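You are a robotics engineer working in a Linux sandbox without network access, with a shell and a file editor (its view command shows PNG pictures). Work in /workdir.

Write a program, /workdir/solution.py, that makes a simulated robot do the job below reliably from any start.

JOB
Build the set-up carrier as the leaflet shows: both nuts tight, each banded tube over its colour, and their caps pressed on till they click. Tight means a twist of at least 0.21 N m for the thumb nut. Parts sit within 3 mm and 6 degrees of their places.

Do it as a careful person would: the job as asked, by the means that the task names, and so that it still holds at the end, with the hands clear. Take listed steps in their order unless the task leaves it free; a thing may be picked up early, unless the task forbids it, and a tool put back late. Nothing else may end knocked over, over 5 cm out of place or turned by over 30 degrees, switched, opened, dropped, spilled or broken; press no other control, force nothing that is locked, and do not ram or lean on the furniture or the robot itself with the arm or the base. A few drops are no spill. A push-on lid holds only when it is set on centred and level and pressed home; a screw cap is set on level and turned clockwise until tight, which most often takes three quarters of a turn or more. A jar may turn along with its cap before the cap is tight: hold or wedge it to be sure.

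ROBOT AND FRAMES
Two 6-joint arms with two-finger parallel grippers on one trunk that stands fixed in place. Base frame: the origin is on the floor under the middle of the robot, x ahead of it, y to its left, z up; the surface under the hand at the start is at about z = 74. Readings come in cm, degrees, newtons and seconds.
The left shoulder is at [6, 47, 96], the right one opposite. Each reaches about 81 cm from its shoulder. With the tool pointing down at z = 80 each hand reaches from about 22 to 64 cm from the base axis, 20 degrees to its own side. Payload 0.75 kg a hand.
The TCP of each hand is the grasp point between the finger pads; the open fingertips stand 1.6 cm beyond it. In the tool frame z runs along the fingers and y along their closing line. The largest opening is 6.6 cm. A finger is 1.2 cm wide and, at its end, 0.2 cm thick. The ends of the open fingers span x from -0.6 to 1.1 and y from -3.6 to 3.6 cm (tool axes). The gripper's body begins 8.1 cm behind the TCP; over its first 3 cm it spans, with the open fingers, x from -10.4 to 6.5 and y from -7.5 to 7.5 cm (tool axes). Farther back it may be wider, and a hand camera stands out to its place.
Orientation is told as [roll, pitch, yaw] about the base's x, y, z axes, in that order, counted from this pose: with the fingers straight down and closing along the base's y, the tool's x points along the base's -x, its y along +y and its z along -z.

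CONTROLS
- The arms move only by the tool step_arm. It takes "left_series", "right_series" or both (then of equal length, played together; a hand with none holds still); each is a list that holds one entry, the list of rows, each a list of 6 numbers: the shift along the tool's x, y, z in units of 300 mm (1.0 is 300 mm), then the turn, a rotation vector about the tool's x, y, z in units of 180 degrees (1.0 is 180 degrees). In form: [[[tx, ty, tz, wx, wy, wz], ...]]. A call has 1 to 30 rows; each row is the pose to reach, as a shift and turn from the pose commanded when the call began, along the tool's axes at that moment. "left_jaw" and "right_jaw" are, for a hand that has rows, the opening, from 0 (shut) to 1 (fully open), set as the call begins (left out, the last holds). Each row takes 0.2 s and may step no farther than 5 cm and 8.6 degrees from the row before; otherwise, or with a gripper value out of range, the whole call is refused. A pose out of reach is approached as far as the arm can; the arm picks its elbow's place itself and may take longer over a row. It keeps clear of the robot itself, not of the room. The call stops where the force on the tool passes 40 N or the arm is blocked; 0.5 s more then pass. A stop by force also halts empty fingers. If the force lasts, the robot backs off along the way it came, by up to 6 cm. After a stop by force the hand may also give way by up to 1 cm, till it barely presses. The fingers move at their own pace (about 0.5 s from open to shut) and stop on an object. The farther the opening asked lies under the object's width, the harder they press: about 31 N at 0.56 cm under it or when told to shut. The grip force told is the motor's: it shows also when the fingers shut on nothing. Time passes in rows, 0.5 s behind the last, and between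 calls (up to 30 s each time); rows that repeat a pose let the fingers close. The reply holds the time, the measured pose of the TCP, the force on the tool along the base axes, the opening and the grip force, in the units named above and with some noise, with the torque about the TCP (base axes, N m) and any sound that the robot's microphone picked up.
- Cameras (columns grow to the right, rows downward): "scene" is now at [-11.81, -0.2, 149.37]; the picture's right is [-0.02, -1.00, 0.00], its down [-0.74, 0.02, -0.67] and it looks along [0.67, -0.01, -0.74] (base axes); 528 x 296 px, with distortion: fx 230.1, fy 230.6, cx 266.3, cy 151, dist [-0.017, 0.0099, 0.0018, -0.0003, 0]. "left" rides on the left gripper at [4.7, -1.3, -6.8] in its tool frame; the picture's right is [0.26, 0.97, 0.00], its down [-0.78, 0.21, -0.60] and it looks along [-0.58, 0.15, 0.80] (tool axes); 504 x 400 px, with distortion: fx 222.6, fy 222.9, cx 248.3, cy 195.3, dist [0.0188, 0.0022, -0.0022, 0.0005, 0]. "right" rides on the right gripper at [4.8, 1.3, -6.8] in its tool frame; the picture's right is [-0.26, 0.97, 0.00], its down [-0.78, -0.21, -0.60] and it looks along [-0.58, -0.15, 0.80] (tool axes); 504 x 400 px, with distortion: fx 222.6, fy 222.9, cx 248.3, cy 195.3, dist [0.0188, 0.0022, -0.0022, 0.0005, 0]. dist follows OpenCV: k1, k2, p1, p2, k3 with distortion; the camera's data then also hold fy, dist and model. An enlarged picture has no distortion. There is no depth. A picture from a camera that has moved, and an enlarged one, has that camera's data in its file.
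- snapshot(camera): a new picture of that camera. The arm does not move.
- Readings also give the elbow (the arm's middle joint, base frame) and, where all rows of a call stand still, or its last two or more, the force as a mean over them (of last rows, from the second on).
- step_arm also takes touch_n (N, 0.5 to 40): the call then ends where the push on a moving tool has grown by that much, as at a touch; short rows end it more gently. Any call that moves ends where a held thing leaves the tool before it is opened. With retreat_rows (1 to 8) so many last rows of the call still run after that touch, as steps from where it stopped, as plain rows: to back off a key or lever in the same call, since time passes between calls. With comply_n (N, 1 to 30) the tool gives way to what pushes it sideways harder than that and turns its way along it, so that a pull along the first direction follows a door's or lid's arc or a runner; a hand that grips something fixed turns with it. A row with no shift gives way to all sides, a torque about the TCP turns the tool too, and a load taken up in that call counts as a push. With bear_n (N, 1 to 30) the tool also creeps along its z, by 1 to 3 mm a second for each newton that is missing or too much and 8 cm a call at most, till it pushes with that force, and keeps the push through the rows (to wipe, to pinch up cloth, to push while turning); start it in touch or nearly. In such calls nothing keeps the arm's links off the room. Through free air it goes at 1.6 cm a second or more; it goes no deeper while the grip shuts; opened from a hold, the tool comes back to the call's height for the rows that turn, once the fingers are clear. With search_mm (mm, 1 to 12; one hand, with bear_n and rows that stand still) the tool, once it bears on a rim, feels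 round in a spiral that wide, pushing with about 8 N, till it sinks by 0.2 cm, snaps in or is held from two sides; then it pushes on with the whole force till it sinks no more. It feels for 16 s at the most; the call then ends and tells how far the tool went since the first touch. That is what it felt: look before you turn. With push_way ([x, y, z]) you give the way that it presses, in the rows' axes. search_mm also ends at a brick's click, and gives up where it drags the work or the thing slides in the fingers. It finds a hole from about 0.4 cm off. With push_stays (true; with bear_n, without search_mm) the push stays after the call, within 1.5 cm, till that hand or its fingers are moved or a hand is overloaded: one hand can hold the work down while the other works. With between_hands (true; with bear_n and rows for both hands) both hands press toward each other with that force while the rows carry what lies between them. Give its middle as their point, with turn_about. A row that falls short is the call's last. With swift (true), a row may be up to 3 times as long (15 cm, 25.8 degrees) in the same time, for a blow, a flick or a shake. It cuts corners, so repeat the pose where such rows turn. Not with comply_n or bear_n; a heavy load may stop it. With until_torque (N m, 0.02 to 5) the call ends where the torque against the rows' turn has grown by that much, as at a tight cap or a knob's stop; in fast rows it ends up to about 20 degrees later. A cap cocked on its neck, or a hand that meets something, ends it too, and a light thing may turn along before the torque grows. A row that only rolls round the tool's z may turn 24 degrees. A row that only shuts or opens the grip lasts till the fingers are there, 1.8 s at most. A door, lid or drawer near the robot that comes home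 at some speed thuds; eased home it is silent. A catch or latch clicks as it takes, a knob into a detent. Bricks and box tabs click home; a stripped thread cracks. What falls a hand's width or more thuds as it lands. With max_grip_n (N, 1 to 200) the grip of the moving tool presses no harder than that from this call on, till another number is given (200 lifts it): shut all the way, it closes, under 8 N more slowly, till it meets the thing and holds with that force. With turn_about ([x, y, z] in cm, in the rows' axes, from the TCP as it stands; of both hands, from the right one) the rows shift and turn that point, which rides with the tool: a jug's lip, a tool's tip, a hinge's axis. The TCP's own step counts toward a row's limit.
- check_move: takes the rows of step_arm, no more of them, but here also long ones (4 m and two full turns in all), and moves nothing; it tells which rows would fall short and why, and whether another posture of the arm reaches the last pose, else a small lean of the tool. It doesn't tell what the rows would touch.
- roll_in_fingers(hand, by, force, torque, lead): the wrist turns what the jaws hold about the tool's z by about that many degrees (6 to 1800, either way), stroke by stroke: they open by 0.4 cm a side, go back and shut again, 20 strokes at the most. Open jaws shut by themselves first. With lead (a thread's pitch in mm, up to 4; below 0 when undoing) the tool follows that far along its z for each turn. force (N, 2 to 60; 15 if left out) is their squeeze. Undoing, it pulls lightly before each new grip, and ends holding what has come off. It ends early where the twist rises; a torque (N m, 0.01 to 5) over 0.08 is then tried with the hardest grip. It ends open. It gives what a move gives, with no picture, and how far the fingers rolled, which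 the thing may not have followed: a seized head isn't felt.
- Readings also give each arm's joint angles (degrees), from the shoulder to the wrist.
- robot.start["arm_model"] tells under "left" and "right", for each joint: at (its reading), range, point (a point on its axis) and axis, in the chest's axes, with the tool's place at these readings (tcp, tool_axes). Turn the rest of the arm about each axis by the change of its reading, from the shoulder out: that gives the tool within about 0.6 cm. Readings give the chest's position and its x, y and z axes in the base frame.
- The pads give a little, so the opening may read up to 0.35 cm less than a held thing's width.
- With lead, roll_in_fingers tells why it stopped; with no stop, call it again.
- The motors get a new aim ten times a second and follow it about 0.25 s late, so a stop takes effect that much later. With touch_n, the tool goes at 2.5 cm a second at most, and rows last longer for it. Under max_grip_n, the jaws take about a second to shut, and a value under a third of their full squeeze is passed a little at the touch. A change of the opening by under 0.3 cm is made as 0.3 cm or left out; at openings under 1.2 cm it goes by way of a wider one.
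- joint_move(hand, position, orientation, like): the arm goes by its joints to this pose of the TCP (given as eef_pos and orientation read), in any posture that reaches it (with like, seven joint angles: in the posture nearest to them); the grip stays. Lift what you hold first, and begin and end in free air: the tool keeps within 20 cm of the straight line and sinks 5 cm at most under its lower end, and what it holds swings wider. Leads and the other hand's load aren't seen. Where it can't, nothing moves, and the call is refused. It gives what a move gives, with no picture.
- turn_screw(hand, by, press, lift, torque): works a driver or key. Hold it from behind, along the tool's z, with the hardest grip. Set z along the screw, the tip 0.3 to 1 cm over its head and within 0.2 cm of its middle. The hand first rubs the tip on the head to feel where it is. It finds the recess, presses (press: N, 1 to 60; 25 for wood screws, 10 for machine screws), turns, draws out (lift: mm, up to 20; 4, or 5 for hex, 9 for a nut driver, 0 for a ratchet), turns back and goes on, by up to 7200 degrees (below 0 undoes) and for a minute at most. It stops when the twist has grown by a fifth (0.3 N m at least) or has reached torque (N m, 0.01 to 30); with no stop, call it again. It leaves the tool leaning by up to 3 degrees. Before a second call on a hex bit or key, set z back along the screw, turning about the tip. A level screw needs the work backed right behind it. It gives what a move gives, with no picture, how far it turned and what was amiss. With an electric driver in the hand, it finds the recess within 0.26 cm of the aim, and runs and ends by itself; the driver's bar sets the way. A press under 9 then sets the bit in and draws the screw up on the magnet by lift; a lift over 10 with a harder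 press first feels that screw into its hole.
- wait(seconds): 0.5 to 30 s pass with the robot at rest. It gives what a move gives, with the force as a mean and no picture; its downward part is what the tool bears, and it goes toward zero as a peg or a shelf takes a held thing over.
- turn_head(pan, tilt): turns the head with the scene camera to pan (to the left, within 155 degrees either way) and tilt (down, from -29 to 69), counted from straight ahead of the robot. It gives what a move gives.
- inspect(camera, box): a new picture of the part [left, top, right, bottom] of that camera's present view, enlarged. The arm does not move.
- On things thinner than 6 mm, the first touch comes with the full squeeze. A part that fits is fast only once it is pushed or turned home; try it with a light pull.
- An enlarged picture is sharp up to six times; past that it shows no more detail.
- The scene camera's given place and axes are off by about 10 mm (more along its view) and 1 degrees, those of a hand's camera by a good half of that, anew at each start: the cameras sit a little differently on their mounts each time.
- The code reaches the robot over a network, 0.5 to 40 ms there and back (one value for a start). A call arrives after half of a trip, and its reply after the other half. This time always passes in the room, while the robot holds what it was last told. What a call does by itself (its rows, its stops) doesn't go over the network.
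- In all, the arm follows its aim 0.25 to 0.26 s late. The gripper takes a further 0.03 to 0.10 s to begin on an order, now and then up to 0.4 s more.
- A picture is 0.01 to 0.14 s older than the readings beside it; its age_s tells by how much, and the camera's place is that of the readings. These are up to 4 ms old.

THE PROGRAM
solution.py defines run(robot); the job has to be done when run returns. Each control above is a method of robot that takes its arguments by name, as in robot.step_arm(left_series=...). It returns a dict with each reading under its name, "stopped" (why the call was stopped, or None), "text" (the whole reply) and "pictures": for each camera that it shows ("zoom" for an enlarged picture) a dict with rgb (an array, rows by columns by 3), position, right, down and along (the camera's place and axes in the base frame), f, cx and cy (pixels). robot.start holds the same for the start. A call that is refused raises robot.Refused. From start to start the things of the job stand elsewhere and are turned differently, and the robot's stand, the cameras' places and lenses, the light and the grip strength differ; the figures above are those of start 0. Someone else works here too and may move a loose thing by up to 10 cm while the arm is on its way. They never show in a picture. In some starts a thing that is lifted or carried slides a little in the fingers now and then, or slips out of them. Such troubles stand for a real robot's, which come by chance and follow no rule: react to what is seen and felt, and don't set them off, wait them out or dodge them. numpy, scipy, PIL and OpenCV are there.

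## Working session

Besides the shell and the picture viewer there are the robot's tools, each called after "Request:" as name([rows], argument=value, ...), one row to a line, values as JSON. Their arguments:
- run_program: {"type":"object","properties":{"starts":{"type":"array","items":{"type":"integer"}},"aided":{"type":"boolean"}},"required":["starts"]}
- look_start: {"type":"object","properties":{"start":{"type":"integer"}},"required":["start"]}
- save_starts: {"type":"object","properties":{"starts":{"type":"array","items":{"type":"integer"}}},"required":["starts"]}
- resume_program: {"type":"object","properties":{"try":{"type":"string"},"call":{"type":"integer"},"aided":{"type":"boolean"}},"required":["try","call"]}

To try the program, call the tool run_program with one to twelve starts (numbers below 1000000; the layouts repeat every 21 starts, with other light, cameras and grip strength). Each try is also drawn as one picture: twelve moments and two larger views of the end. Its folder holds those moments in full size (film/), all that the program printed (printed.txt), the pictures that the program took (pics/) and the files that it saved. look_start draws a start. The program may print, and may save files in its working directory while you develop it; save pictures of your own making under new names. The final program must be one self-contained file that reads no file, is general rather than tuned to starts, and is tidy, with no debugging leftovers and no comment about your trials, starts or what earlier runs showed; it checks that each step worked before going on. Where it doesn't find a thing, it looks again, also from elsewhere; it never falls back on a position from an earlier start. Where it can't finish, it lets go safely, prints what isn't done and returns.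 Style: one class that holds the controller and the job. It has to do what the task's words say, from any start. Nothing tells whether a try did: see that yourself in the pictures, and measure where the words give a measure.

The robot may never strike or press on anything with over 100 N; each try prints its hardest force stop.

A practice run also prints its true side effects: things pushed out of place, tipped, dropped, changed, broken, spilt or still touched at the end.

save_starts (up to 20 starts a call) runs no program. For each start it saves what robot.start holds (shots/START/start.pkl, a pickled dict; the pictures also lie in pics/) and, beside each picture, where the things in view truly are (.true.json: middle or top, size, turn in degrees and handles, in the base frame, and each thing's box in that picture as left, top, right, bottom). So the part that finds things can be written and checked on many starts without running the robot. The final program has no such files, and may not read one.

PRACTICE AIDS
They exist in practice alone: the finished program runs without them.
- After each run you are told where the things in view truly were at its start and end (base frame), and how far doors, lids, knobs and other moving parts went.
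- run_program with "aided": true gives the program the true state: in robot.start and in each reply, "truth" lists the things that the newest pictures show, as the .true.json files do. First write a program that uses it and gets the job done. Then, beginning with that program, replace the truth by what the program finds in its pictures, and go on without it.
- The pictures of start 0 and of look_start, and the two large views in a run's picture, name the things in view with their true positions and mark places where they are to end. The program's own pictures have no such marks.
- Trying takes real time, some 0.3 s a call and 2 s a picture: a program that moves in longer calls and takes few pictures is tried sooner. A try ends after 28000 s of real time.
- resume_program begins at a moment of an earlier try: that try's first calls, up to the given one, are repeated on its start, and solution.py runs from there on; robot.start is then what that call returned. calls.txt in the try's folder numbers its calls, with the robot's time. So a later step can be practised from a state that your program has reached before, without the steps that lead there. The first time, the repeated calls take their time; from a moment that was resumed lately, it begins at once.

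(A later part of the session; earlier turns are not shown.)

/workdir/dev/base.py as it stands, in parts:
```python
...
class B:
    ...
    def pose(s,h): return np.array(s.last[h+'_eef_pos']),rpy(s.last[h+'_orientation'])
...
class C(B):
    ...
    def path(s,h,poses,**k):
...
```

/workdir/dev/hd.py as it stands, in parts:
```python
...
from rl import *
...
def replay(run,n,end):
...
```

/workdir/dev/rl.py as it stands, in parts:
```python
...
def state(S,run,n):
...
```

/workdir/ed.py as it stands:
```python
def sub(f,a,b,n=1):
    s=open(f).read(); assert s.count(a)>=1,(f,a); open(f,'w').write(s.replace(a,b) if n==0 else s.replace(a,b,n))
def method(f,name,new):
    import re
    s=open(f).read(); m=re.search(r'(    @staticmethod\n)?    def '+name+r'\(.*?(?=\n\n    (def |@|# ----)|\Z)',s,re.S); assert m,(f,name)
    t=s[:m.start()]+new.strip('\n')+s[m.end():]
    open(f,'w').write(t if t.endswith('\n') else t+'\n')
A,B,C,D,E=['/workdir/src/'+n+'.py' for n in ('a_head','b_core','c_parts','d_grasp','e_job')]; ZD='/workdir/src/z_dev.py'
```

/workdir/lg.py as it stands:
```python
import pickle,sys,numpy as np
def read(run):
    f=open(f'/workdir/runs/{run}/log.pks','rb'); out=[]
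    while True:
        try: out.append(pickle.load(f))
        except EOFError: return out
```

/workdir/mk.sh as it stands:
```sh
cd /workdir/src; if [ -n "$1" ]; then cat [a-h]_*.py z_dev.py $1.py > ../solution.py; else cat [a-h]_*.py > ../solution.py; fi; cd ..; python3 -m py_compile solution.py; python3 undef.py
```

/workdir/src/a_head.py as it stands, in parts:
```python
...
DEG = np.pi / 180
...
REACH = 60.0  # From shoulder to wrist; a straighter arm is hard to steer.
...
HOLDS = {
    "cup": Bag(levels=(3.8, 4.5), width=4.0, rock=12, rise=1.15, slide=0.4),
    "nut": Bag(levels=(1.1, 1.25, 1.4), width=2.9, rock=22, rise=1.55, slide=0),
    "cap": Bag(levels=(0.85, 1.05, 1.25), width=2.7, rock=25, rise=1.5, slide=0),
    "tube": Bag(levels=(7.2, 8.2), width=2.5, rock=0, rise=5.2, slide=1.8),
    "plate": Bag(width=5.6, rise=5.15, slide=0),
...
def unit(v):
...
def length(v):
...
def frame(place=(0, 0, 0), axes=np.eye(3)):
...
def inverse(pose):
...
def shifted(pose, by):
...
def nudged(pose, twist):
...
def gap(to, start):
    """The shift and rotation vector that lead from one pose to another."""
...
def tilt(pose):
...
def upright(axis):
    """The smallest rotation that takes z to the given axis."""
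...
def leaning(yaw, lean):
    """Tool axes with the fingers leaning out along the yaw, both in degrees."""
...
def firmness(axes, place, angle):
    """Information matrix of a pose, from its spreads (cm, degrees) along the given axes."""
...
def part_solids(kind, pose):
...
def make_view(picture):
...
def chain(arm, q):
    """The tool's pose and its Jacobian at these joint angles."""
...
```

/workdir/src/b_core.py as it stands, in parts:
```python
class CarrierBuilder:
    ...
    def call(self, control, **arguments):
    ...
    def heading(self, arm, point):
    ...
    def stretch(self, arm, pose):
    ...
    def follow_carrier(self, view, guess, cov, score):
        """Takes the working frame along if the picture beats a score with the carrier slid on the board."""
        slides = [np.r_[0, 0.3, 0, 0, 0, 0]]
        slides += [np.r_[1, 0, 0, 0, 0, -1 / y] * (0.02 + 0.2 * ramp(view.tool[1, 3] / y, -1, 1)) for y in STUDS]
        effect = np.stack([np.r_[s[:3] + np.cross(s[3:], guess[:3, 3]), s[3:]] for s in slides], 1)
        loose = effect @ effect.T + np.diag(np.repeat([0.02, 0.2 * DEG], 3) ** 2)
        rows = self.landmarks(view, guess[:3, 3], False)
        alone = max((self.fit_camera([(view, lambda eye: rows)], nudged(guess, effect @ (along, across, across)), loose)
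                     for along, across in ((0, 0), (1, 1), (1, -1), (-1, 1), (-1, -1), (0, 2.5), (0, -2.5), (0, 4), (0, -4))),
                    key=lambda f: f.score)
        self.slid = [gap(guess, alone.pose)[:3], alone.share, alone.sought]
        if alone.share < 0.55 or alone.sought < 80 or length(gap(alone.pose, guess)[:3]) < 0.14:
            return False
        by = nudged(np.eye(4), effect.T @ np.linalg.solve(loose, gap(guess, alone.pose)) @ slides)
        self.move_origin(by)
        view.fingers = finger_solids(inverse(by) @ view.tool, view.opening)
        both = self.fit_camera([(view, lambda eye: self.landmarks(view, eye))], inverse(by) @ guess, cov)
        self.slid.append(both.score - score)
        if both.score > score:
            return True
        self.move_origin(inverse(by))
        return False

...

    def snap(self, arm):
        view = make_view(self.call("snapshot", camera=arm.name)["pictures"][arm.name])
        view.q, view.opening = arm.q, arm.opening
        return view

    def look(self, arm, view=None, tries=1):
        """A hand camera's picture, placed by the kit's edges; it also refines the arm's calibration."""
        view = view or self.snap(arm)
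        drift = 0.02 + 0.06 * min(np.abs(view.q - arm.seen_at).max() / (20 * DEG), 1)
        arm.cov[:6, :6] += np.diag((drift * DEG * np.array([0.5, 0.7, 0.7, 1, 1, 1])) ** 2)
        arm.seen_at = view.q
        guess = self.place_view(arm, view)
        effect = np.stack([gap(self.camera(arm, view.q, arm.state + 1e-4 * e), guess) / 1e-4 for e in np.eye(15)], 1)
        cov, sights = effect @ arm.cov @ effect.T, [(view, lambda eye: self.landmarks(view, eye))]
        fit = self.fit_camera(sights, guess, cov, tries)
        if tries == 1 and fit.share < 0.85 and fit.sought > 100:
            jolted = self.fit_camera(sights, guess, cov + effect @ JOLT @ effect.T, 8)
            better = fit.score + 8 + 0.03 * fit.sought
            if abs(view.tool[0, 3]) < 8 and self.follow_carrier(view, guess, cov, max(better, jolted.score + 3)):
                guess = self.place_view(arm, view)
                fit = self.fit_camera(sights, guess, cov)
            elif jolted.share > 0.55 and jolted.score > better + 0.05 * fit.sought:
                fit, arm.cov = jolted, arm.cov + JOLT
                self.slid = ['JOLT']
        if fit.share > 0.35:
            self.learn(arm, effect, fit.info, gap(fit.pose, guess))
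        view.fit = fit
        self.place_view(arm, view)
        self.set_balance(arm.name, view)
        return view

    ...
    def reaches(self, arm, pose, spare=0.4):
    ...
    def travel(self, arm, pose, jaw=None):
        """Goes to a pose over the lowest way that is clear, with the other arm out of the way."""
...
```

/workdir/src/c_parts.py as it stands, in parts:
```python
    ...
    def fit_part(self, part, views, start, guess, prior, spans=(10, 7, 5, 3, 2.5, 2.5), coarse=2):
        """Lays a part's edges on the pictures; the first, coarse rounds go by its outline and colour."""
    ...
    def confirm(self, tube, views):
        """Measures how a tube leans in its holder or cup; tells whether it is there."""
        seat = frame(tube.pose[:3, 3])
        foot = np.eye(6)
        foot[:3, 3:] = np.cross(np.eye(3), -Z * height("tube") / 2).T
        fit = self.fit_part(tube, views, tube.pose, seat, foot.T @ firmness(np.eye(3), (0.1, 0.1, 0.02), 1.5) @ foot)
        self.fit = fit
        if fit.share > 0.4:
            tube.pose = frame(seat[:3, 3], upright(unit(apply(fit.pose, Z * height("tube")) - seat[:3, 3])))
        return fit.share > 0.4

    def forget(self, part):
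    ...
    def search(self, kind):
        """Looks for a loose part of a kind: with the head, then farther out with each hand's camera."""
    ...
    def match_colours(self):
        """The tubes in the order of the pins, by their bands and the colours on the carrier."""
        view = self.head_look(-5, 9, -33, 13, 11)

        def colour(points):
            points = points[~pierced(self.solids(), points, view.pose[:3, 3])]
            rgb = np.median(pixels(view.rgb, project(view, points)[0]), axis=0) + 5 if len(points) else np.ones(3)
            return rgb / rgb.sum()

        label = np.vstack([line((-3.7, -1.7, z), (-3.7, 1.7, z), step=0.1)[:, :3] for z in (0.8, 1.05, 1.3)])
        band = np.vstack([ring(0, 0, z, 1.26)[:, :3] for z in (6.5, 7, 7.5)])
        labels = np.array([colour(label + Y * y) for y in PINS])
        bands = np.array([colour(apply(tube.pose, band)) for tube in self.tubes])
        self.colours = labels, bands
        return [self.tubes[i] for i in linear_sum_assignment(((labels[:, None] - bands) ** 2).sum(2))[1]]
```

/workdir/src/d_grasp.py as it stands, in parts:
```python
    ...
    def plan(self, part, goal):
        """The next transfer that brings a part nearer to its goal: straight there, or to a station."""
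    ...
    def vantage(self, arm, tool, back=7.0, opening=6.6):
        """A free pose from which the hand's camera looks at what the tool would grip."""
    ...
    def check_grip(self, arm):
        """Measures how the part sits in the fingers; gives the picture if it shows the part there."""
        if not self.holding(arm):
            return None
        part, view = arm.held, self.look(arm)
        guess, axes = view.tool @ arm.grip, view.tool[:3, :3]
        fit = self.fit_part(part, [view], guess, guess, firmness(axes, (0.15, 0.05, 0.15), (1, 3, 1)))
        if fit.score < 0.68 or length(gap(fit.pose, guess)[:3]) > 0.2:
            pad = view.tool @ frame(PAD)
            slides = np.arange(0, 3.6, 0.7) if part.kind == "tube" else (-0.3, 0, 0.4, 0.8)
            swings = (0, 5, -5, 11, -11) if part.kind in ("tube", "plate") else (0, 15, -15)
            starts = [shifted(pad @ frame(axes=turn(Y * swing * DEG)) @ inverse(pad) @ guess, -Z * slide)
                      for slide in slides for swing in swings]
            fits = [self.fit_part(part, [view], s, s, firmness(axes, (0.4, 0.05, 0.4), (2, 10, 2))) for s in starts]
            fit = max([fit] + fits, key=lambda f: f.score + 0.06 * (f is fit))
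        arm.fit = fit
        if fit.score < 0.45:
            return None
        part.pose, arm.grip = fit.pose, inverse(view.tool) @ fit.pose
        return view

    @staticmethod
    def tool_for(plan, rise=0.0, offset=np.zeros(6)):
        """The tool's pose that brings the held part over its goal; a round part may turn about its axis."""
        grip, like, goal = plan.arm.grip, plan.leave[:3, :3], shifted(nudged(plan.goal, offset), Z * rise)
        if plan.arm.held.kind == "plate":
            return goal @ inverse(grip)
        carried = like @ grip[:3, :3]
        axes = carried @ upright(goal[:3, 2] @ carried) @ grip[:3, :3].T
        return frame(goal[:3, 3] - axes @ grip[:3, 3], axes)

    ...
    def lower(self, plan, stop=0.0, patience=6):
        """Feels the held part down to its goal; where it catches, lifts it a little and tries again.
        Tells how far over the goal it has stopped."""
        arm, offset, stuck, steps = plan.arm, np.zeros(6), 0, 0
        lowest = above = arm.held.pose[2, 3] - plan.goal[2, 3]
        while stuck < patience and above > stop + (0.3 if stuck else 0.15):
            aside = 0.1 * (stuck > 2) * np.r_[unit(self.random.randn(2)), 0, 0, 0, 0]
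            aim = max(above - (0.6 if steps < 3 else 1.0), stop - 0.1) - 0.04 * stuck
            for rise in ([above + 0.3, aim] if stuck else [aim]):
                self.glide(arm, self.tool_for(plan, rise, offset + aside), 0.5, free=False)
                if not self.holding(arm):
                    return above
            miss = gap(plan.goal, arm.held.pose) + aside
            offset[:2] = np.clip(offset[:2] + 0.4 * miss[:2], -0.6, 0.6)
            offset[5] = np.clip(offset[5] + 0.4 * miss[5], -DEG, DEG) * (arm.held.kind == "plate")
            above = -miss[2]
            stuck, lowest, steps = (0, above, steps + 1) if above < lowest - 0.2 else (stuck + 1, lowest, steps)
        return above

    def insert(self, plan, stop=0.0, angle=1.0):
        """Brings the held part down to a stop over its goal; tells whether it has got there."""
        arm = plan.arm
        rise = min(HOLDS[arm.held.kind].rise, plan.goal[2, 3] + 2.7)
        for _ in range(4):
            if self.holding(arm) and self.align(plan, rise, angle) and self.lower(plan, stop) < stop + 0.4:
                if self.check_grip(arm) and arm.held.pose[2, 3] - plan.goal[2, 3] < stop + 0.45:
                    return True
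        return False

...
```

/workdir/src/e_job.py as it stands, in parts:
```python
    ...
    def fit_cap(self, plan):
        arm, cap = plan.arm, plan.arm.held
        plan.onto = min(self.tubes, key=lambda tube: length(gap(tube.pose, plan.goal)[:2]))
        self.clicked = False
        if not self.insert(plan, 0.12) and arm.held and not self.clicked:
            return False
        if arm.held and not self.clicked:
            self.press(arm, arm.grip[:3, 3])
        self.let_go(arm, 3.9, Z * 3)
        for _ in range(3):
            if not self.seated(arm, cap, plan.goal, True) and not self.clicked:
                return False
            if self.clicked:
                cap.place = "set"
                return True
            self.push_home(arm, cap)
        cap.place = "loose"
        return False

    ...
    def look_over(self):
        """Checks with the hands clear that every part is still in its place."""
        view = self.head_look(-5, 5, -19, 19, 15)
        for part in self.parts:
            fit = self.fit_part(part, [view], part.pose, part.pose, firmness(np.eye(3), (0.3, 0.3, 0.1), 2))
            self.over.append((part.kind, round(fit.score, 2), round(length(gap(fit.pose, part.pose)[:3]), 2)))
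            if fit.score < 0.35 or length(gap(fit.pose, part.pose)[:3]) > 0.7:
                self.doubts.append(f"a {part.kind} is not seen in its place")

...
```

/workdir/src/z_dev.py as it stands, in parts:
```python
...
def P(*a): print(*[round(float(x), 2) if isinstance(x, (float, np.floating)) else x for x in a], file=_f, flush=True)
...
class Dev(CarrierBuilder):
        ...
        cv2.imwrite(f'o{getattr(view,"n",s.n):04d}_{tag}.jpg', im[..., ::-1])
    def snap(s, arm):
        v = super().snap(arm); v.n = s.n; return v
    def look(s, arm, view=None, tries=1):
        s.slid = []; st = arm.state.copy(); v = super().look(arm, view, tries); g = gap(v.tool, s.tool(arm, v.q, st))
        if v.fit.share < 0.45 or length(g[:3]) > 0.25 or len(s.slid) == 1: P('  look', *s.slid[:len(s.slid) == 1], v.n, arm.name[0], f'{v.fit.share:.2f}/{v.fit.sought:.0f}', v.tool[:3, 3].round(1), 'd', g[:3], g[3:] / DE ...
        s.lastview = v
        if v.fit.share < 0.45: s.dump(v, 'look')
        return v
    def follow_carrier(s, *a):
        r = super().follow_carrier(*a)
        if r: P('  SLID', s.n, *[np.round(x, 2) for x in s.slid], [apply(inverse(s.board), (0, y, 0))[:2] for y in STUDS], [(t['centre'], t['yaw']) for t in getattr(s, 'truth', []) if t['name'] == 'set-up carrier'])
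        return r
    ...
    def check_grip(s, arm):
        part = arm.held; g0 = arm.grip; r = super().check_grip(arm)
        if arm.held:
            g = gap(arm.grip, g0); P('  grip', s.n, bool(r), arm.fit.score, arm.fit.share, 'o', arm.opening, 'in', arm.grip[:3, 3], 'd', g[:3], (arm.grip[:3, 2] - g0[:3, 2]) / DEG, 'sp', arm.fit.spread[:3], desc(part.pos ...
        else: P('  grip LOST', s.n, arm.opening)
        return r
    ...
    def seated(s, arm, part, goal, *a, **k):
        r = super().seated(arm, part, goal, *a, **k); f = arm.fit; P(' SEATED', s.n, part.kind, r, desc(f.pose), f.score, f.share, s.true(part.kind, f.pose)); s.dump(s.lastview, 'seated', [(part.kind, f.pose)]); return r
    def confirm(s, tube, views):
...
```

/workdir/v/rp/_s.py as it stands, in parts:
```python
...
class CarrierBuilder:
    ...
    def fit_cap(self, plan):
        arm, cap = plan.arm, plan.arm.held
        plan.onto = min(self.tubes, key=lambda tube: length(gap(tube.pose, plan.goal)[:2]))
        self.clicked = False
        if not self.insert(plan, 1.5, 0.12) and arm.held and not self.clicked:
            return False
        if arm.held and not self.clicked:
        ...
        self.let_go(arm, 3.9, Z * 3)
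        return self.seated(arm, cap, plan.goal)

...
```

```bash
cd /workdir; cat > dev/gt.py <<'E'
import re,glob,sys,numpy as np
for kind in ('cap','nut','cup','tube'):
  print('==',kind)
  for f in sorted(glob.glob(f'/workdir/runs/{sys.argv[1]}*/out.txt')):
    out=[];cur=None
    for l in open(f):
        if l.startswith(' plan'):
            m=re.match(r' plan (\w+).*-> (\w+) yaw\S+ lean(\S+) .*\| yaw\S+ lean(\S+) roll\S+ z\S+ st(\S+) .* (True|False)',l)
            cur=dict(kind=m.group(1),arm=m.group(2)[0],lean=m.group(4),st=m.group(5),acc=0,fin=m.group(6),n=0) if m else None
        elif l.startswith('  grip') and cur and 'ERR' in l:
            m=re.search(r' d \[(.*?)\] \[(.*?)\].* t(\d+) ERR.* true t(\d+)',l)
            cur['acc']+=float(m.group(2).split()[0]); cur['b']=m.group(3); cur['t']=m.group(4)
        elif l.startswith('  lower') and cur and cur['kind']==kind and cur['fin']=='True' and 'b' in cur:
            cur['n']+=1
            out.append(f"{cur['arm']}{cur['lean']}:{cur['acc']:+.0f} b{cur['b']} t{cur['t']} n{l.count('(')}")
    print(f.split('/')[-2][9:],' | '.join(out))
E
python3 dev/gt.py 023
```

```text
== cap
127 l-0:-1 b1 t3 n4 | r34:-0 b1 t2 n3 | r23:-0 b0 t1 n5 | r29:-1 b0 t1 n3
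132 l16:-1 b1 t2 n3 | l29:-0 b1 t1 n4 | r54:-0 b2 t2 n4 | r39:-2 b1 t2 n6
136 l39:-0 b1 t1 n1 | l8:-1 b1 t2 n3 | r46:-0 b1 t1 n3 | r29:-1 b0 t1 n4 | r29:+1 b0 t0 n2
152 r46:+0 b1 t0 n2 | r34:+1 b1 t1 n3 | r29:+2 b1 t1 n2 | r29:+2 b0 t0 n3
156 r29:-4 b1 t1 n4 | r16:+5 b1 t4 n12 | r16:+10 b6 t1 n24 | r16:+12 b1 t9 n1 | r16:-1 b2 t2 n6 | r8:-1 b1 t1 n5 | r16:-1 b0 t1 n3
158 l23:+5 b2 t3 n11 | r23:-1 b1 t1 n4 | r16:-1 b1 t1 n6 | r8:-1 b1 t1 n6
162 l29:+1 b1 t1 n3 | r34:-0 b1 t1 n4 | r23:-0 b0 t1 n3 | r23:+2 b0 t5 n3
163 r46:+0 b0 t1 n5 | r23:-1 b1 t1 n4 | r16:+0 b1 t1 n4 | r8:-1 b1 t0 n3
164 r34:-0 b1 t0 n2 | r46:-0 b1 t1 n3 | r34:-0 b1 t1 n3 | r29:+0 b1 t1 n3 | r29:+0 b0 t1 n3
165 l8:-1 b0 t1 n3 | r46:-2 b1 t2 n4 | r34:+0 b0 t1 n2 | r16:-0 b0 t1 n12 | r16:-0 b0 t1 n12 | r16:+0 b1 t1 n2
166 
167 
== nut
127 l-0:-0 b1 t1 n9 | r-0:-0 b0 t0 n3
132 l8:-0 b0 t0 n8 | r29:-0 b0 t1 n3
136 l-0:-0 b1 t0 n3 | r39:-0 b0 t0 n8
152 l8:-0 b1 t0 n3 | r8:-0 b0 t0 n5
156 l8:-0 b1 t1 n3 | r34:-0 b0 t0 n5
158 l16:-1 b0 t1 n8 | r-0:-0 b0 t0 n3
162 l-0:-1 b0 t1 n3 | r8:-1 b0 t0 n5
163 l16:+0 b0 t0 n3 | r29:-0 b0 t0 n3
164 l8:-1 b0 t1 n4 | r-0:+1 b1 t0 n11
165 l8:-1 b0 t0 n5 | r8:-1 b0 t0 n5
166 l8:-0 b1 t0 n4 | r8:+0 b0 t0 n5
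167 l16:-0 b0 t0 n5 | r-0:-0 b1 t1 n5
== cup
127 l29:+0 b0 t0 n4 | l16:+0 b1 t1 n5 | l8:+0 b0 t0 n2 | l16:+0 b0 t0 n2 | l16:+1 b0 t0 n6
132 l39:-0 b0 t0 n4 | l23:+0 b0 t1 n3 | l16:+1 b1 t1 n4 | l8:+0 b0 t1 n3 | l8:+1 b0 t0 n6
136 l39:+1 b0 t0 n4 | l29:+0 b0 t0 n3 | l16:+0 b1 t1 n5 | l8:+4 b2 t3 n5 | l8:+5 b0 t0 n10
152 r16:+2 b0 t2 n2 | l39:+0 b0 t1 n6 | l23:+0 b0 t0 n2 | l23:+0 b0 t0 n3 | l23:+1 b0 t0 n5
156 r8:+0 b0 t0 n4 | l39:+1 b1 t1 n2 | l23:+0 b0 t0 n6 | l16:+0 b0 t0 n2 | l16:+0 b0 t0 n7
158 r29:+0 b0 t0 n3 | r39:+0 b0 t1 n3 | l34:+0 b0 t0 n4 | l23:+0 b0 t0 n5 | l23:+1 b1 t1 n7
162 l29:+0 b0 t0 n2 | l16:+0 b1 t1 n5 | l8:+0 b0 t0 n8 | l-0:-0 b0 t0 n2 | l-0:+0 b0 t0 n7
163 r16:+0 b0 t0 n3 | l54:-0 b0 t0 n4 | l34:+1 b1 t1 n6 | l23:+3 b1 t3 n7 | l23:+4 b0 t0 n7
164 r39:+0 b1 t0 n3 | l39:+1 b1 t0 n2 | l23:+0 b1 t1 n6 | l16:+0 b1 t1 n4 | l16:+1 b0 t0 n7
165 l39:+1 b1 t2 n6 | l29:+0 b0 t0 n2 | l16:+0 b0 t0 n2 | l8:+0 b0 t0 n3 | l8:+0 b0 t0 n9
166 l54:+0 b0 t0 n2 | r23:+3 b0 t3 n2 | l23:+0 b0 t0 n3 | l29:+1 b0 t1 n3 | l29:+1 b0 t0 n6
167 r34:+0 b0 t0 n4 | l54:+2 b0 t2 n2 | l34:+0 b0 t0 n11 | l23:+0 b0 t0 n2 | l23:+1 b0 t0 n6
== tube
127 r46:+2 b1 t2 n5 | r34:+1 b0 t1 n7 | r23:+2 b0 t1 n8 | r8:+1 b0 t1 n6
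132 l39:+3 b0 t1 n11 | l39:+1 b0 t2 n10 | r54:+1 b0 t2 n15 | r39:+4 b1 t0 n12 | r39:+1 b0 t1 n9
136 l29:+1 b1 t1 n8 | r46:+2 b1 t2 n10 | r29:+2 b0 t1 n7 | r16:+1 b0 t1 n7
152 r46:+2 b0 t2 n7 | r34:+1 b0 t1 n7 | r23:+2 b0 t1 n8 | r16:+0 b0 t0 n7
156 r29:+1 b0 t1 n7 | r16:+0 b1 t1 n7 | r8:+1 b0 t1 n8 | r-0:+1 b0 t1 n7
158 r34:+1 b0 t1 n9 | r23:+1 b0 t1 n9 | r16:+1 b0 t1 n7 | r8:+1 b0 t0 n7
162 r46:+1 b1 t2 n11 | r46:-2 b1 t1 n7 | r34:+1 b0 t1 n7 | r23:+1 b0 t1 n8 | r8:+1 b0 t0 n7
163 r34:+1 b0 t1 n6 | r23:+1 b0 t1 n7 | r16:+0 b0 t1 n7 | r8:+1 b0 t1 n8
164 r46:+2 b1 t2 n8 | r34:+1 b0 t1 n7 | r23:+1 b0 t0 n9 | r16:+1 b0 t0 n7
165 l29:+1 b0 t1 n10 | r39:+4 b3 t2 n12 | r39:+0 b0 t1 n7 | r29:+1 b0 t1 n7 | r16:+1 b0 t1 n7
166 r46:+1 b0 t2 n7
167 
```

```bash
cd /workdir; grep -n "cap 4" -A32 runs/023_start165/out.txt | grep -v "^[0-9]*- plan" | cut -c1-330 | head -30; echo; grep -n "cap 1" -A40 runs/023_start158/out.txt | grep -v "^[0-9]*- plan"| cut -c1-300 | sed -n 8,24p
```

```text
315:===== cap 4 669 1132.1
318-  loose cap 1 [ -4.56 -34.65  -0.  ] ax[0. 0.] t0 flat 0.78 0.67 ERR [ 0.04  0.15 -0.  ] true t0
320-  grip 678 True 0.84 0.73 o 2.64 in [ 0.44 -0.02  1.74] d [-0.17 -0.02 -0.  ] [-0.56 -0.43  0.16] sp [0.04 0.01 0.04] [ -4.56 -34.73   2.01] ax[1.  0.1] t1 ERR [0.05 0.17 0.01] true t1
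321-  grip 680 True 0.84 0.73 o 2.64 in [ 0.44 -0.02  1.76] d [-0.   -0.    0.02] [ 0.06 -0.11 -0.02] sp [0.04 0.02 0.04] [-0.39 -9.11 15.09] ax[-0.1 -0. ] t0 ERR [-0.09  0.09 -0.01] true t1
322-  confirm 680 True 0.77 [-0.02 -9.28  2.6 ] ax[-0.4 -0.3] t0 top [-0.08 -9.33 13.6 ] ERR [-0.05  0.09  0.  ] true t0
323-  grip 684 True 0.83 0.73 o 2.64 in [ 0.41 -0.02  1.79] d [-0.03 -0.    0.03] [ 0.33 -0.15 -0.1 ] sp [0.04 0.02 0.04] [-0.06 -9.41 13.79] ax[ 0.1 -0.1] t0 ERR [-0.06  0.09 -0.01] true t1
324-  confirm 684 True 0.82 [-0.03 -9.3   2.6 ] ax[-0.3 -0.1] t0 top [-0.08 -9.32 13.6 ] ERR [-0.05  0.09  0.  ] true t0
325-  lower (0.29 0.04 0.97|2) (0.27 0.05 0.97|1) (-0.09 0.11 1.45|0) (-0.02 0.24 0.97|4) (-0.16 0.08 1.34|-4) (0.02 0.32 1.00|7) (0.07 -0.00 1.62|-2) (0.06 -0.03 0.78|1) (-0.20 -0.09 1.16|-2) (0.01 0.11 0.92|4) (-0.19 -0.11 1.53|-3) (0.02 0.09 0.90|8)
326-   end 696 t 1163.1 [-0.21 -9.29 15.33] F [2.8 2.4 8.3] [-0.07, -0.08, -0.04] o 2.64 32.9 [-0.05 -9.22 13.5 ] ax[-1.5 -1. ] t2
327-  grip 698 True 0.83 0.73 o 2.64 in [ 0.41 -0.02  1.79] d [ 0.   -0.   -0.01] [-0.18  0.12  0.05] sp [0.04 0.02 0.04] [-0.06 -9.23 15.49] ax[-0.5 -0.1] t0 ERR [-0.06  0.07 -0.01] true t1
328-  confirm 698 True 0.74 [ 0.04 -9.28  2.6 ] ax[-0.4 -0.1] t0 top [-0.05 -9.31 13.6 ] ERR [-0.01  0.01  0.  ] true t0
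329-  grip 702 True 0.85 0.74 o 2.64 in [ 0.42 -0.02  1.78] d [ 0.01  0.   -0.01] [-0.03  0.02  0.01] sp [0.04 0.02 0.04] [-0.04 -9.44 14.08] ax[-0.1  0.3] t0 ERR [-0.04  0.07 -0.02] true t1
330-  confirm 702 True 0.8 [ 0.   -9.28  2.6 ] ax[-0.2 -0.1] t0 top [-0.03 -9.29 13.6 ] ERR [-0.01  0.01  0.  ] true t0
331-  lower (0.09 0.05 0.91|8) (0.10 0.11 0.89|7) (-0.28 -0.21 0.97|-3) (0.07 0.05 0.90|11) (-0.14 -0.10 0.93|3) (0.06 0.04 0.90|10) (-0.34 -0.30 0.95|1) (-0.08 -0.03 0.90|4) (-0.23 -0.19 0.98|-2) (0.00 0.03 0.91|8) (-0.29 -0.22 1.09|-1) (-0.04 0.04 0.91|9)
332-   end 714 t 1177.5 [-0.19 -9.31 15.33] F [4.  3.2 9.2] [-0.15, -0.01, -0.01] o 2.64 32.5 [-0.07 -9.25 13.51] ax[-0.7 -0.6] t1
333-  grip 716 True 0.84 0.73 o 2.64 in [ 0.41 -0.02  1.77] d [-0.01 -0.   -0.01] [ 0.6   0.06 -0.17] sp [0.04 0.02 0.04] [-0.19 -9.41 15.06] ax[-0.4 -0.1] t0 ERR [ 0.    0.09 -0.04] true t1
334-  confirm 716 True 0.76 [ 0.   -9.29  2.6 ] ax[-0.4 -0.3] t0 top [-0.07 -9.35 13.6 ] ERR [-0.04  0.08  0.  ] true t0
335-  grip 718 True 0.83 0.71 o 2.64 in [ 0.41 -0.02  1.78] d [-0.01  0.    0.  ] [ 0.15 -0.03 -0.04] sp [0.04 0.02 0.04] [-0.06 -9.26 14.33] ax[-0.4 -0.3] t1 ERR [-0.07  0.14  0.03] true t1
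336-  confirm 718 True 0.78 [-0.02 -9.32  2.6 ] ax[-0.2 -0.1] t0 top [-0.07 -9.34 13.6 ] ERR [-0.05  0.07  0.  ] true t0
337-  lower (-0.07 0.02 0.88|-3) (0.02 0.10 0.24|3)
338-   end 720 t 1181.9 [-0.14 -9.27 14.66] F [1.4 3.5 3.4] [-0.11, 0.08, -0.1] o 2.64 33.3 [-0.04 -9.23 12.84] ax[-0.3 -0.4] t1
339-  grip 721 True 0.84 0.73 o 2.64 in [ 0.41 -0.02  1.77] d [ 0.  0. -0.] [-0.22 -0.02  0.06] sp [0.04 0.02 0.04] [-0.04 -9.27 12.81] ax[-0.1 -0.2] t0 ERR [-0.04  0.13  0.01] true t1
340-   # 724 step_arm None | heard: snap
341-  press 725 None (0.08 -0.02 -0.17|7) (0.07 -0.03 -0.18|11) (-0.05 -0.12 -0.28|13) (-0.02 -0.13 -0.24|3)
342- SEATED 729 cap True [ 0.07 -9.27 12.54] ax[0.1 0.8] t1 0.81 0.68 ERR [-0.03  0.14 -0.06] true t0
343-SAVED 729
344-===== final check 729 1191.0
345-  head 731 0.84
346-SAVED 731
347-OVER [('cup', np.float64(0.58), 0.06), ('cup', np.float64(0.56), 0.05), ('cup', np.float64(0.58), 0.06), ('cup', np.float64(0.56), 0.03), ('plate', np.float64(0.84), 0.11), ('nut', np.float64(0.87), 0.05), ('nut', np.float64(0.85), 0.04), ('tube', np.float64(0.83), 0.06), ('tube', np.float64(0.78), 0.07), ('tube', np.float64

25-  look 34 r 0.89/67 [-25.6  20.    9.9] d [-0.09 -0.16 -0.28] [-0.31  0.14 -0.02]
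26-  loose cup 1 [-22.69  23.04  -0.25] ax[-14.1  -0.3] t14 TILTED 0.86 0.83 ERR [0.04 0.03 0.02] true t14
27-  loose cup 3 [-22.66  23.07  -0.3 ] ax[-14.   -0.1] t14 TILTED 0.86 0.79 ERR [ 0.07  0.06 -0.03] true t14
29-  grip 46 True 0.8 0.71 o 3.89 in [ 2.11 -0.02  4.46] d [-0.17 -0.02  0.04] [ 0.31 -0.07 -0.17] sp [0.01 0.01 0.01] [-22.68  23.09   1.53] ax[-13.9  -0.2] t14 ERR [-0.04  0.08 -0.  ] true t14
30-  look JOLT 48 r 0.77/316 [ 0.1 -9.5  9.9] d [0.17 0.1  0.34] [ 0.16 -0.31  0.09]
31-  grip 48 True 0.8 0.68 o 3.89 in [ 2.11 -0.02  4.46] d [ 0. -0. -0.] [-0.03 -0.01  0.01] sp [0.01 0.01 0.01] [ 0.42 -9.33  4.93] ax[-0.6 -0.4] t1 ERR [ 0.09  0.05 -0.02] true t1
32-  grip 53 True 0.82 0.68 o 3.89 in [ 2.11 -0.02  4.46] d [0. 0. 0.] [-0.02  0.    0.01] sp [0.01 0.01 0.01] [-0.01 -9.33  2.95] ax[0.1 0. ] t0 ERR [-0.01  0.07 -0.  ] true t0
33-  lower (-0.02 0.01 0.73|3) (0.03 0.04 0.33|3) (-0.00 0.02 0.12|2)
34-   end 56 t 113.3 [-0.26 -9.41  6.84] F [-0.8 -0.6  2.2] [0.05, -0.09, 0.08] o 3.89 33.1 [-0.   -9.28  1.92] ax[-0. -0.] t0
35-  grip 57 True 0.81 0.67 o 3.89 in [ 2.11 -0.02  4.46] d [-0.01 -0.    0.  ] [ 0.01  0.02 -0.  ] sp [0.01 0.01 0.01] [-0.   -9.29  1.91] ax[-0. -0.] t0 ERR [-0.    0.01  0.06] true t0
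36- SEATED 61 cup True [ 0.01 -9.31  1.83] ax[-0.2  0. ] t0 0.87 0.77 ERR [-0.01 -0.01  0.08] true t0
37-SAVED 61
38-===== cup 3 61 117.6
43-  loose cup 1 [ 9.9  -1.45 -0.  ] ax[-0. -0.] t0 flat 0.84 0.74 ERR [0.1  0.05 0.05] true t0
45-  grip 72 True 0.78 0.64 o 3.89 in [2.56 0.01 3.93] d [-0.09  0.01 -0.08] [ 0.36 -0.42 -0.28] sp [0.01 0.01 0.01] [10.04 -1.46  2.19] ax[-0.5 -0.4] t1 ERR [0.02 0.03 0.04] true t0
46-  grip 74 True 0.76 0.65 o 3.89 in [2.57 0.01 3.92] d [ 0.02  0.   -0.01] [ 0.04 -0.   -0.03] sp [0.01 0.01 0.01] [-0.02 -3.26  4.38] ax[-0.1  0.2] t0 ERR [0.07 0.05 0.03] true t1
47-  grip 79 True 0.75 0.63 o 3.89 in [2.58 0.01 3.92] d [ 0.  0. -0.] [-0.01 -0.03  0.01] sp [0.01 0.01 0.01] [ 0.12 -3.22  2.96] ax[-0.2  0.2] t0 ERR [ 0.01 -0.01  0.01] true t1
```

```bash
cd /workdir/dev; cat rl.py; cat > sn.py <<'E'
from hd import *
import re
for run in sys.argv[1:]:
    jolts=[int(l.split()[2]) for l in open(f'/workdir/runs/{run}/out.txt') if 'JOLT' in l]
    import glob
    n0=min(int(re.search(r'state(\d+)',f).group(1)) for f in glob.glob(f'/workdir/runs/{run}/state*.pkl'))
    d=state(S,run,n0); L=list(read(run)); out=[]
    for j,(i,c,k,r) in enumerate(L):
        if i<=n0: continue
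        d.robot=Bag(**{c:lambda **k: r})
        if c=='snapshot' and k['camera']!='scene':
            a=getattr(d,k['camera']); p=r['pictures'][a.name]
            cam=chain(a,a.q)[0]@a.mount
            g=gap(make_view(p).pose,cam)
            out.append((i,length(g[:3]),length(g[3:])/DEG,i in jolts,'left_eef_pos' in r,p.get('age_s')))
        d.call(c,**k)
    o=np.array([x[1:3] for x in out]); print(run,len(o),np.percentile(o,[50,75,90,97],axis=0).T,out[0][4:], list(r.keys())[:4])
    print([(x[0],round(x[1],2),round(x[2],2)) for x in out if x[3]])
E
python3 sn.py 023_start158 023_start165 023_start156
```

```text
# replay of looks from a state file
import sys,os,pickle,time; sys.path.insert(0,'/workdir')
from lg import read
import types
def load():
    m=types.ModuleType('sol'); exec(compile(''.join(open(f'/workdir/src/{f}').read() for f in sorted(os.listdir('/workdir/src')) if f[0] in 'abcdefgh' and f[1]=='_'),'sol','exec'),m.__dict__); return m
def state(S,run,n):
    d=S.CarrierBuilder.__new__(S.CarrierBuilder); st,_=pickle.load(open(f'/workdir/runs/{run}/state{n}.pkl','rb')); d.__dict__.update(st)
    if 'origin' not in st: d.origin=d.board; d.board=S.np.eye(4)
    d.__dict__.setdefault('shunned',[]); d.__dict__.setdefault('doubts',[]); d.over=[]
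    return d
if __name__=='__main__':
    S=load(); np=S.np; np.set_printoptions(precision=2,suppress=True)
    run,n=sys.argv[1],int(sys.argv[2]); d=state(S,run,n); end=int(sys.argv[3]) if len(sys.argv)>3 else 1e9
    for i,c,k,r in read(run):
        if i<=n or i>end: continue
        d.robot=S.Bag(**{c:lambda **k: r})
        if c=='snapshot' and k['camera']!='scene':
            arm=getattr(d,k['camera']); d.slid=[]; t=time.time(); v=d.look(arm)
            print(i,arm.name[0],'%.2f/%.0f'%(v.fit.share,v.fit.sought),v.tool[:3,3],*[np.round(x,2) for x in d.slid],'| stud',S.apply(S.inverse(d.board),(0,15.5,0))[:2],S.apply(S.inverse(d.board),(0,-15.5,0))[:2],'%.2fs'%(time.time()-t))
        else: d.call(c,**k)
023_start158 122 [[0.07 0.08 0.1  0.11]
 [0.06 0.08 0.1  0.12]] (False, 0.023) ['stopped', 'text', 't', 'left_eef_pos']
[(48, 0.03, 0.04)]
023_start165 146 [[0.05 0.07 0.08 0.09]
 [0.08 0.1  0.12 0.14]] (False, 0.043) ['stopped', 'text', 't', 'left_eef_pos']
[(264, 0.07, 0.09), (383, 0.06, 0.07), (386, 0.05, 0.09), (447, 0.04, 0.05), (453, 0.07, 0.08), (478, 0.05, 0.08), (554, 0.05, 0.04)]
023_start156 138 [[0.05 0.07 0.09 0.11]
 [0.07 0.09 0.11 0.13]] (False, 0.038) ['stopped', 'text', 't', 'left_eef_pos']
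[(92, 0.09, 0.32), (94, 0.12, 0.13)]
```

```bash
cd /workdir; rm -rf src_ctx5; cp -r src src_ctx5; cat > /tmp/e1.py <<'E'
import sys; sys.path.insert(0,'/workdir')
from ed import *
method(B,'snap','''
    def snap(self, arm):
        """A hand camera's picture, once the arm has come to rest."""
        for _ in range(4):
            was = self.tool(arm)
            self.call("wait", seconds=0.5)
            if length(gap(self.tool(arm), was)[:3]) < 0.12:
                break
        view = make_view(self.call("snapshot", camera=arm.name)["pictures"][arm.name])
        view.q, view.opening = arm.q, arm.opening
        return view
''')
method(D,'tool_for','''
    def tool_for(self, plan, rise=0.0, offset=np.zeros(6)):
        """The tool's pose that brings the held part over its goal. A round part may turn about its axis,
        and its tilt in the fingers is made up for as far as the arm reaches."""
        arm, like, goal = plan.arm, plan.leave[:3, :3], shifted(nudged(plan.goal, offset), Z * rise)
        if arm.held.kind == "plate":
            return goal @ inverse(arm.grip)
        carried = like @ arm.grip[:3, :3]

        def righted(share, foot):
            axes = carried @ upright(unit(Z + share * (goal[:3, 2] @ carried - Z))) @ arm.grip[:3, :3].T
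            return frame(foot - axes @ arm.grip[:3, 3], axes)

        over = plan.goal[:3, 3] + Z * HOLDS[arm.held.kind].rise
        least, most = (self.stretch(arm, righted(share, over)) for share in (0, 1))
        limit = max(least, REACH - 0.2)
        return righted(1 if most <= limit else (limit - least) / (most - least), goal[:3, 3])
''')
sub(D,'''                if self.check_grip(arm) and arm.held.pose[2, 3] - plan.goal[2, 3] < stop + 0.45:
                    return True
''','''                if self.check_grip(arm):
                    miss = gap(arm.held.pose, plan.goal)
                    if miss[2] < stop + 0.45 and length(miss[:2]) < 1:
                        return True
''')
sub(D,"[above + 0.3, aim]","[above + 0.25 + 0.07 * stuck, aim]")
sub(D,'''        fit = self.fit_part(part, [view], guess, guess, firmness(axes, (0.15, 0.05, 0.15), (1, 3, 1)))
''','''        long = part.kind in ("tube", "plate")
        fit = self.fit_part(part, [view], guess, guess, firmness(axes, (0.15, 0.05, 0.15), (1, 3 if long else 1.2, 1)))
''')
sub(D,'''if part.kind in ("tube", "plate") else (0, 15, -15)''','''if long else (0, 15, -15)''')
method(D,'seated','''
    def seated(self, arm, part, goal):
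        """Looks, from up to three places, whether a part that has been let go sits at its goal.
        A tube has some play in its cup, and its cap sways with it."""
        over = goal[:3, 3] * (1, 1, 0) + Z * (max(solid.high[2] for solid in part_solids(part.kind, goal)) + 1.5)
        play = 0.9 if part.kind in ("tube", "cap") else 0.3
        for tool in [self.tool(arm)] + [frame(over, leaning(self.heading(arm, over) + swing, 8)) for swing in (0, 35)]:
            self.travel(arm, self.vantage(arm, tool, 3), 6.6)
            fit = self.fit_part(part, [self.look(arm)], goal, goal, firmness(np.eye(3), (0.3, 0.3, 0.15), 3))
            miss = gap(fit.pose, goal)
            part.pose = fit.pose
            if fit.share > 0.5 and length(miss[:2]) < play and abs(miss[2]) < 0.3 and tilt(fit.pose) < 6:
                self.forget(part)
                part.place, part.pose = "set", fit.pose if part.kind == "cap" else goal
                self.parts.append(part)
                return True
        return False
''')
sub(E,"self.seated(arm, cap, plan.goal, True)","self.seated(arm, cap, plan.goal)")
# dev leftovers out of the sources; the dev layer records the last fit itself
sub(D,"        arm.fit = fit\n","")
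sub(C,"        self.fit = fit\n","",0)
sub(E,"        self.fit = fit\n","",0)
sub(C,"        self.colours = labels, bands\n","")
sub(B,"        self.slid = [gap(guess, alone.pose)[:3], alone.share, alone.sought]\n","")
sub(B,"        self.slid.append(both.score - score)\n","")
sub(B,"                self.slid = ['JOLT']\n","")
sub(E,"            self.over.append((part.kind, round(fit.score, 2), round(length(gap(fit.pose, part.pose)[:3]), 2)))\n","")
sub(ZD,"    def snap(s, arm):","""    def fit_part(s, part, *a, **k):
        s.fit = f = super().fit_part(part, *a, **k); s.fits.append(f)
        if s.final: s.over.append((part.kind, round(f.score, 2), round(length(gap(f.pose, part.pose)[:3]), 2)))
        return f
    final = False; fits = []
    def look_over(s):
        s.final = True; super().look_over()
    def snap(s, arm):""")
sub(ZD,"s.slid = []; st = arm.state.copy(); v = super().look(arm, view, tries);","s.slid = []; st = arm.state.copy(); s.c0 = arm.cov[12, 12]; v = super().look(arm, view, tries);")
sub(ZD,"    def follow_carrier(s, *a):","""    c0 = 9
    def learn(s, arm, *a):
        if arm.cov[12, 12] > s.c0 + 0.05: s.slid = ['JOLT']
        s.c0 = 9; super().learn(arm, *a)
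    def follow_carrier(s, *a):""")
sub(ZD,"part = arm.held; g0 = arm.grip; r = super().check_grip(arm)\n        if arm.held:\n","part = arm.held; g0 = arm.grip; del s.fits[:]; r = super().check_grip(arm)\n        if arm.held:\n            arm.fit = ([f for f in s.fits if f.pose is part.pose] + [max(s.fits, key=lambda f: f.score)])[0]\n")
sub(ZD,"f = arm.fit; P(' SEATED'","f = s.fit; P(' SEATED'")
E
python3 /tmp/e1.py; sh mk.sh x9; grep -n "nut 2" -A90 runs/023_start167/out.txt | grep -i "stroke\|SEATED\|SLID\|look" | cut -c1-150 | head -40; ls runs/023_start167/*.pkl runs/023_start166/*.pkl
```

```text
157- SEATED 336 nut True [  0.   -15.54   3.92] ax[ 0.2 -0. ] t0 0.84 0.89 ERR [ 0.   -0.05  0.02] true t0
158- strokes right 25 0.0 [152, -28]
159-  stroke 344 6 (180.0, False) 0.77 [0.28, -0.24, 0.18] [7.7, 3.6, -5.9] 2.69
160-  stroke 349 5 (180.0, False) 0.7 [0.09, -0.01, 0.12] [6.7, 3.5, -4.1] 2.69
161-  stroke 354 5 (180.0, False) 0.64 [0.08, -0.02, 0.11] [9.8, 6.1, -6.4] 2.69
162-  stroke 361 6 (180.0, False) 0.62 [0.17, 0.13, 0.12] [10.8, 5.3, -0.2] 2.69
163-  stroke 365 4 (180.0, False) 0.55 [0.16, -0.03, 0.16] [6.4, 3.5, 0.7] 2.69
164-  stroke 370 5 (180.0, False) 0.49 [0.23, -0.19, 0.16] [9.6, 3.8, -3.4] 2.69
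165-  stroke 375 4 (180.0, False) 0.43 [0.11, -0.04, 0.14] [-0.5, -0.9, 0.0] 2.69
166-  stroke 379 4 (180.0, False) 0.37 [-0.07, 0.06, 0.19] [4.5, 3.2, -0.5] 2.69
167-  stroke 383 4 (180.0, False) 0.3 [0.09, -0.06, 0.16] [10.4, 5.1, -0.1] 2.69
168-  stroke 388 4 (180.0, False) 0.32 [0.17, -0.21, 0.16] [4.9, 2.0, -0.1] 2.69
169-  stroke 392 4 (180.0, False) 0.26 [-0.2, 0.29, 0.13] [10.0, 3.9, 0.0] 2.69
170-  stroke 397 5 (180.0, False) 0.19 [0.09, 0.16, 0.28] [14.2, 6.8, -5.9] 2.69
172-  stroke 402 4 (15.0, True) 0.2 [-0.06, -0.06, -0.28] [5.3, 2.6, 1.5] 2.69
174-  stroke 407 4 (15.0, True) 0.21 [0.01, -0.23, -0.5] [5.0, 3.3, 3.1] 2.69
176-  stroke 412 4 (22.5, True) 0.24 [-0.12, 0.0, -0.15] [5.0, 2.3, 1.4] 2.69
178-  stroke 417 4 (22.5, True) 0.25 [-0.11, 0.01, -0.17] [6.8, 4.3, 3.1] 2.69
180-  stroke 422 4 (22.5, True) 0.29 [0.02, -0.14, -0.12] [3.7, 2.9, 1.0] 2.69
182-  stroke 428 5 (22.5, True) 0.3 [-0.12, 0.07, -0.12] [7.5, 3.9, 2.8] 2.73
184-  stroke 433 4 (22.5, True) 0.3 [-0.12, 0.06, -0.16] [8.7, 5.3, 3.1] 2.69
186-  stroke 438 4 (22.5, True) 0.29 [-0.13, -0.01, -0.15] [6.9, 4.1, 2.6] 2.69
188-  stroke 443 4 (22.5, True) 0.31 [-0.02, -0.1, -0.21] [5.2, 4.2, 3.4] 2.69
190-  stroke 448 4 (22.5, True) 0.32 [-0.11, 0.0, -0.12] [5.9, 2.9, 1.1] 2.69
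192-  stroke 453 4 (22.5, True) 0.33 [0.03, -0.15, -0.12] [4.2, 3.3, 2.6] 2.69
194-  stroke 458 4 (22.5, True) 0.37 [-0.14, 0.06, -0.15] [7.1, 4.1, 2.4] 2.69
196-  stroke 463 4 (22.5, True) 0.37 [0.05, -0.19, -0.21] [4.0, 2.9, 2.7] 2.69
198-  stroke 468 4 (22.5, True) 0.41 [-0.12, -0.04, -0.15] [6.0, 3.3, 2.2] 2.69
200-  stroke 473 4 (22.5, True) 0.42 [-0.15, -0.06, -0.19] [5.8, 2.6, 1.7] 2.69
201-  look JOLT 474 r 0.82/278 [ -0.4 -15.7   5.9] d [ 0.01 -0.17  0.23] [-0.22 -0.4   0.33]
203-  stroke 479 5 (22.5, True) 0.42 [0.08, -0.03, -0.19] [1.6, 0.5, 0.1] 2.69
205-  stroke 485 5 (22.5, True) 0.55 [-0.15, -0.04, -0.09] [6.8, 4.0, 1.8] 2.73
207-  stroke 492 6 (22.5, True) 0.55 [-0.12, 0.05, -0.13] [7.8, 4.8, 1.7] 2.73
209-  stroke 498 5 (22.5, True) 0.52 [-0.12, 0.05, -0.06] [7.3, 5.2, 2.1] 2.73
211-  stroke 503 4 (22.5, True) 0.47 [-0.15, -0.03, -0.13] [6.7, 2.7, 2.4] 2.69
213-  stroke 508 4 (22.5, True) 0.47 [-0.06, 0.09, -0.15] [6.9, 4.2, 2.8] 2.69
215-  stroke 513 4 (22.5, True) 0.56 [-0.09, 0.04, -0.11] [5.7, 2.7, 1.6] 2.69
217-  stroke 518 4 (22.5, True) 0.51 [-0.11, 0.01, -0.13] [6.1, 2.0, 1.4] 2.69
219-  stroke 524 5 (22.5, True) 0.56 [-0.05, -0.03, -0.13] [6.0, 2.9, 2.2] 2.73
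221-  stroke 529 4 (22.5, True) 0.56 [0.05, -0.18, -0.17] [4.4, 2.9, 2.1] 2.69
runs/023_start166/state101.pkl
runs/023_start166/state128.pkl
runs/023_start166/state156.pkl
runs/023_start166/state254.pkl
runs/023_start166/state31.pkl
runs/023_start166/state378.pkl
runs/023_start166/state382.pkl
runs/023_start166/state52.pkl
runs/023_start166/state76.pkl
runs/023_start167/state130.pkl
runs/023_start167/state153.pkl
runs/023_start167/state178.pkl
runs/023_start167/state293.pkl
runs/023_start167/state31.pkl
runs/023_start167/state76.pkl
runs/023_start167/state97.pkl
```

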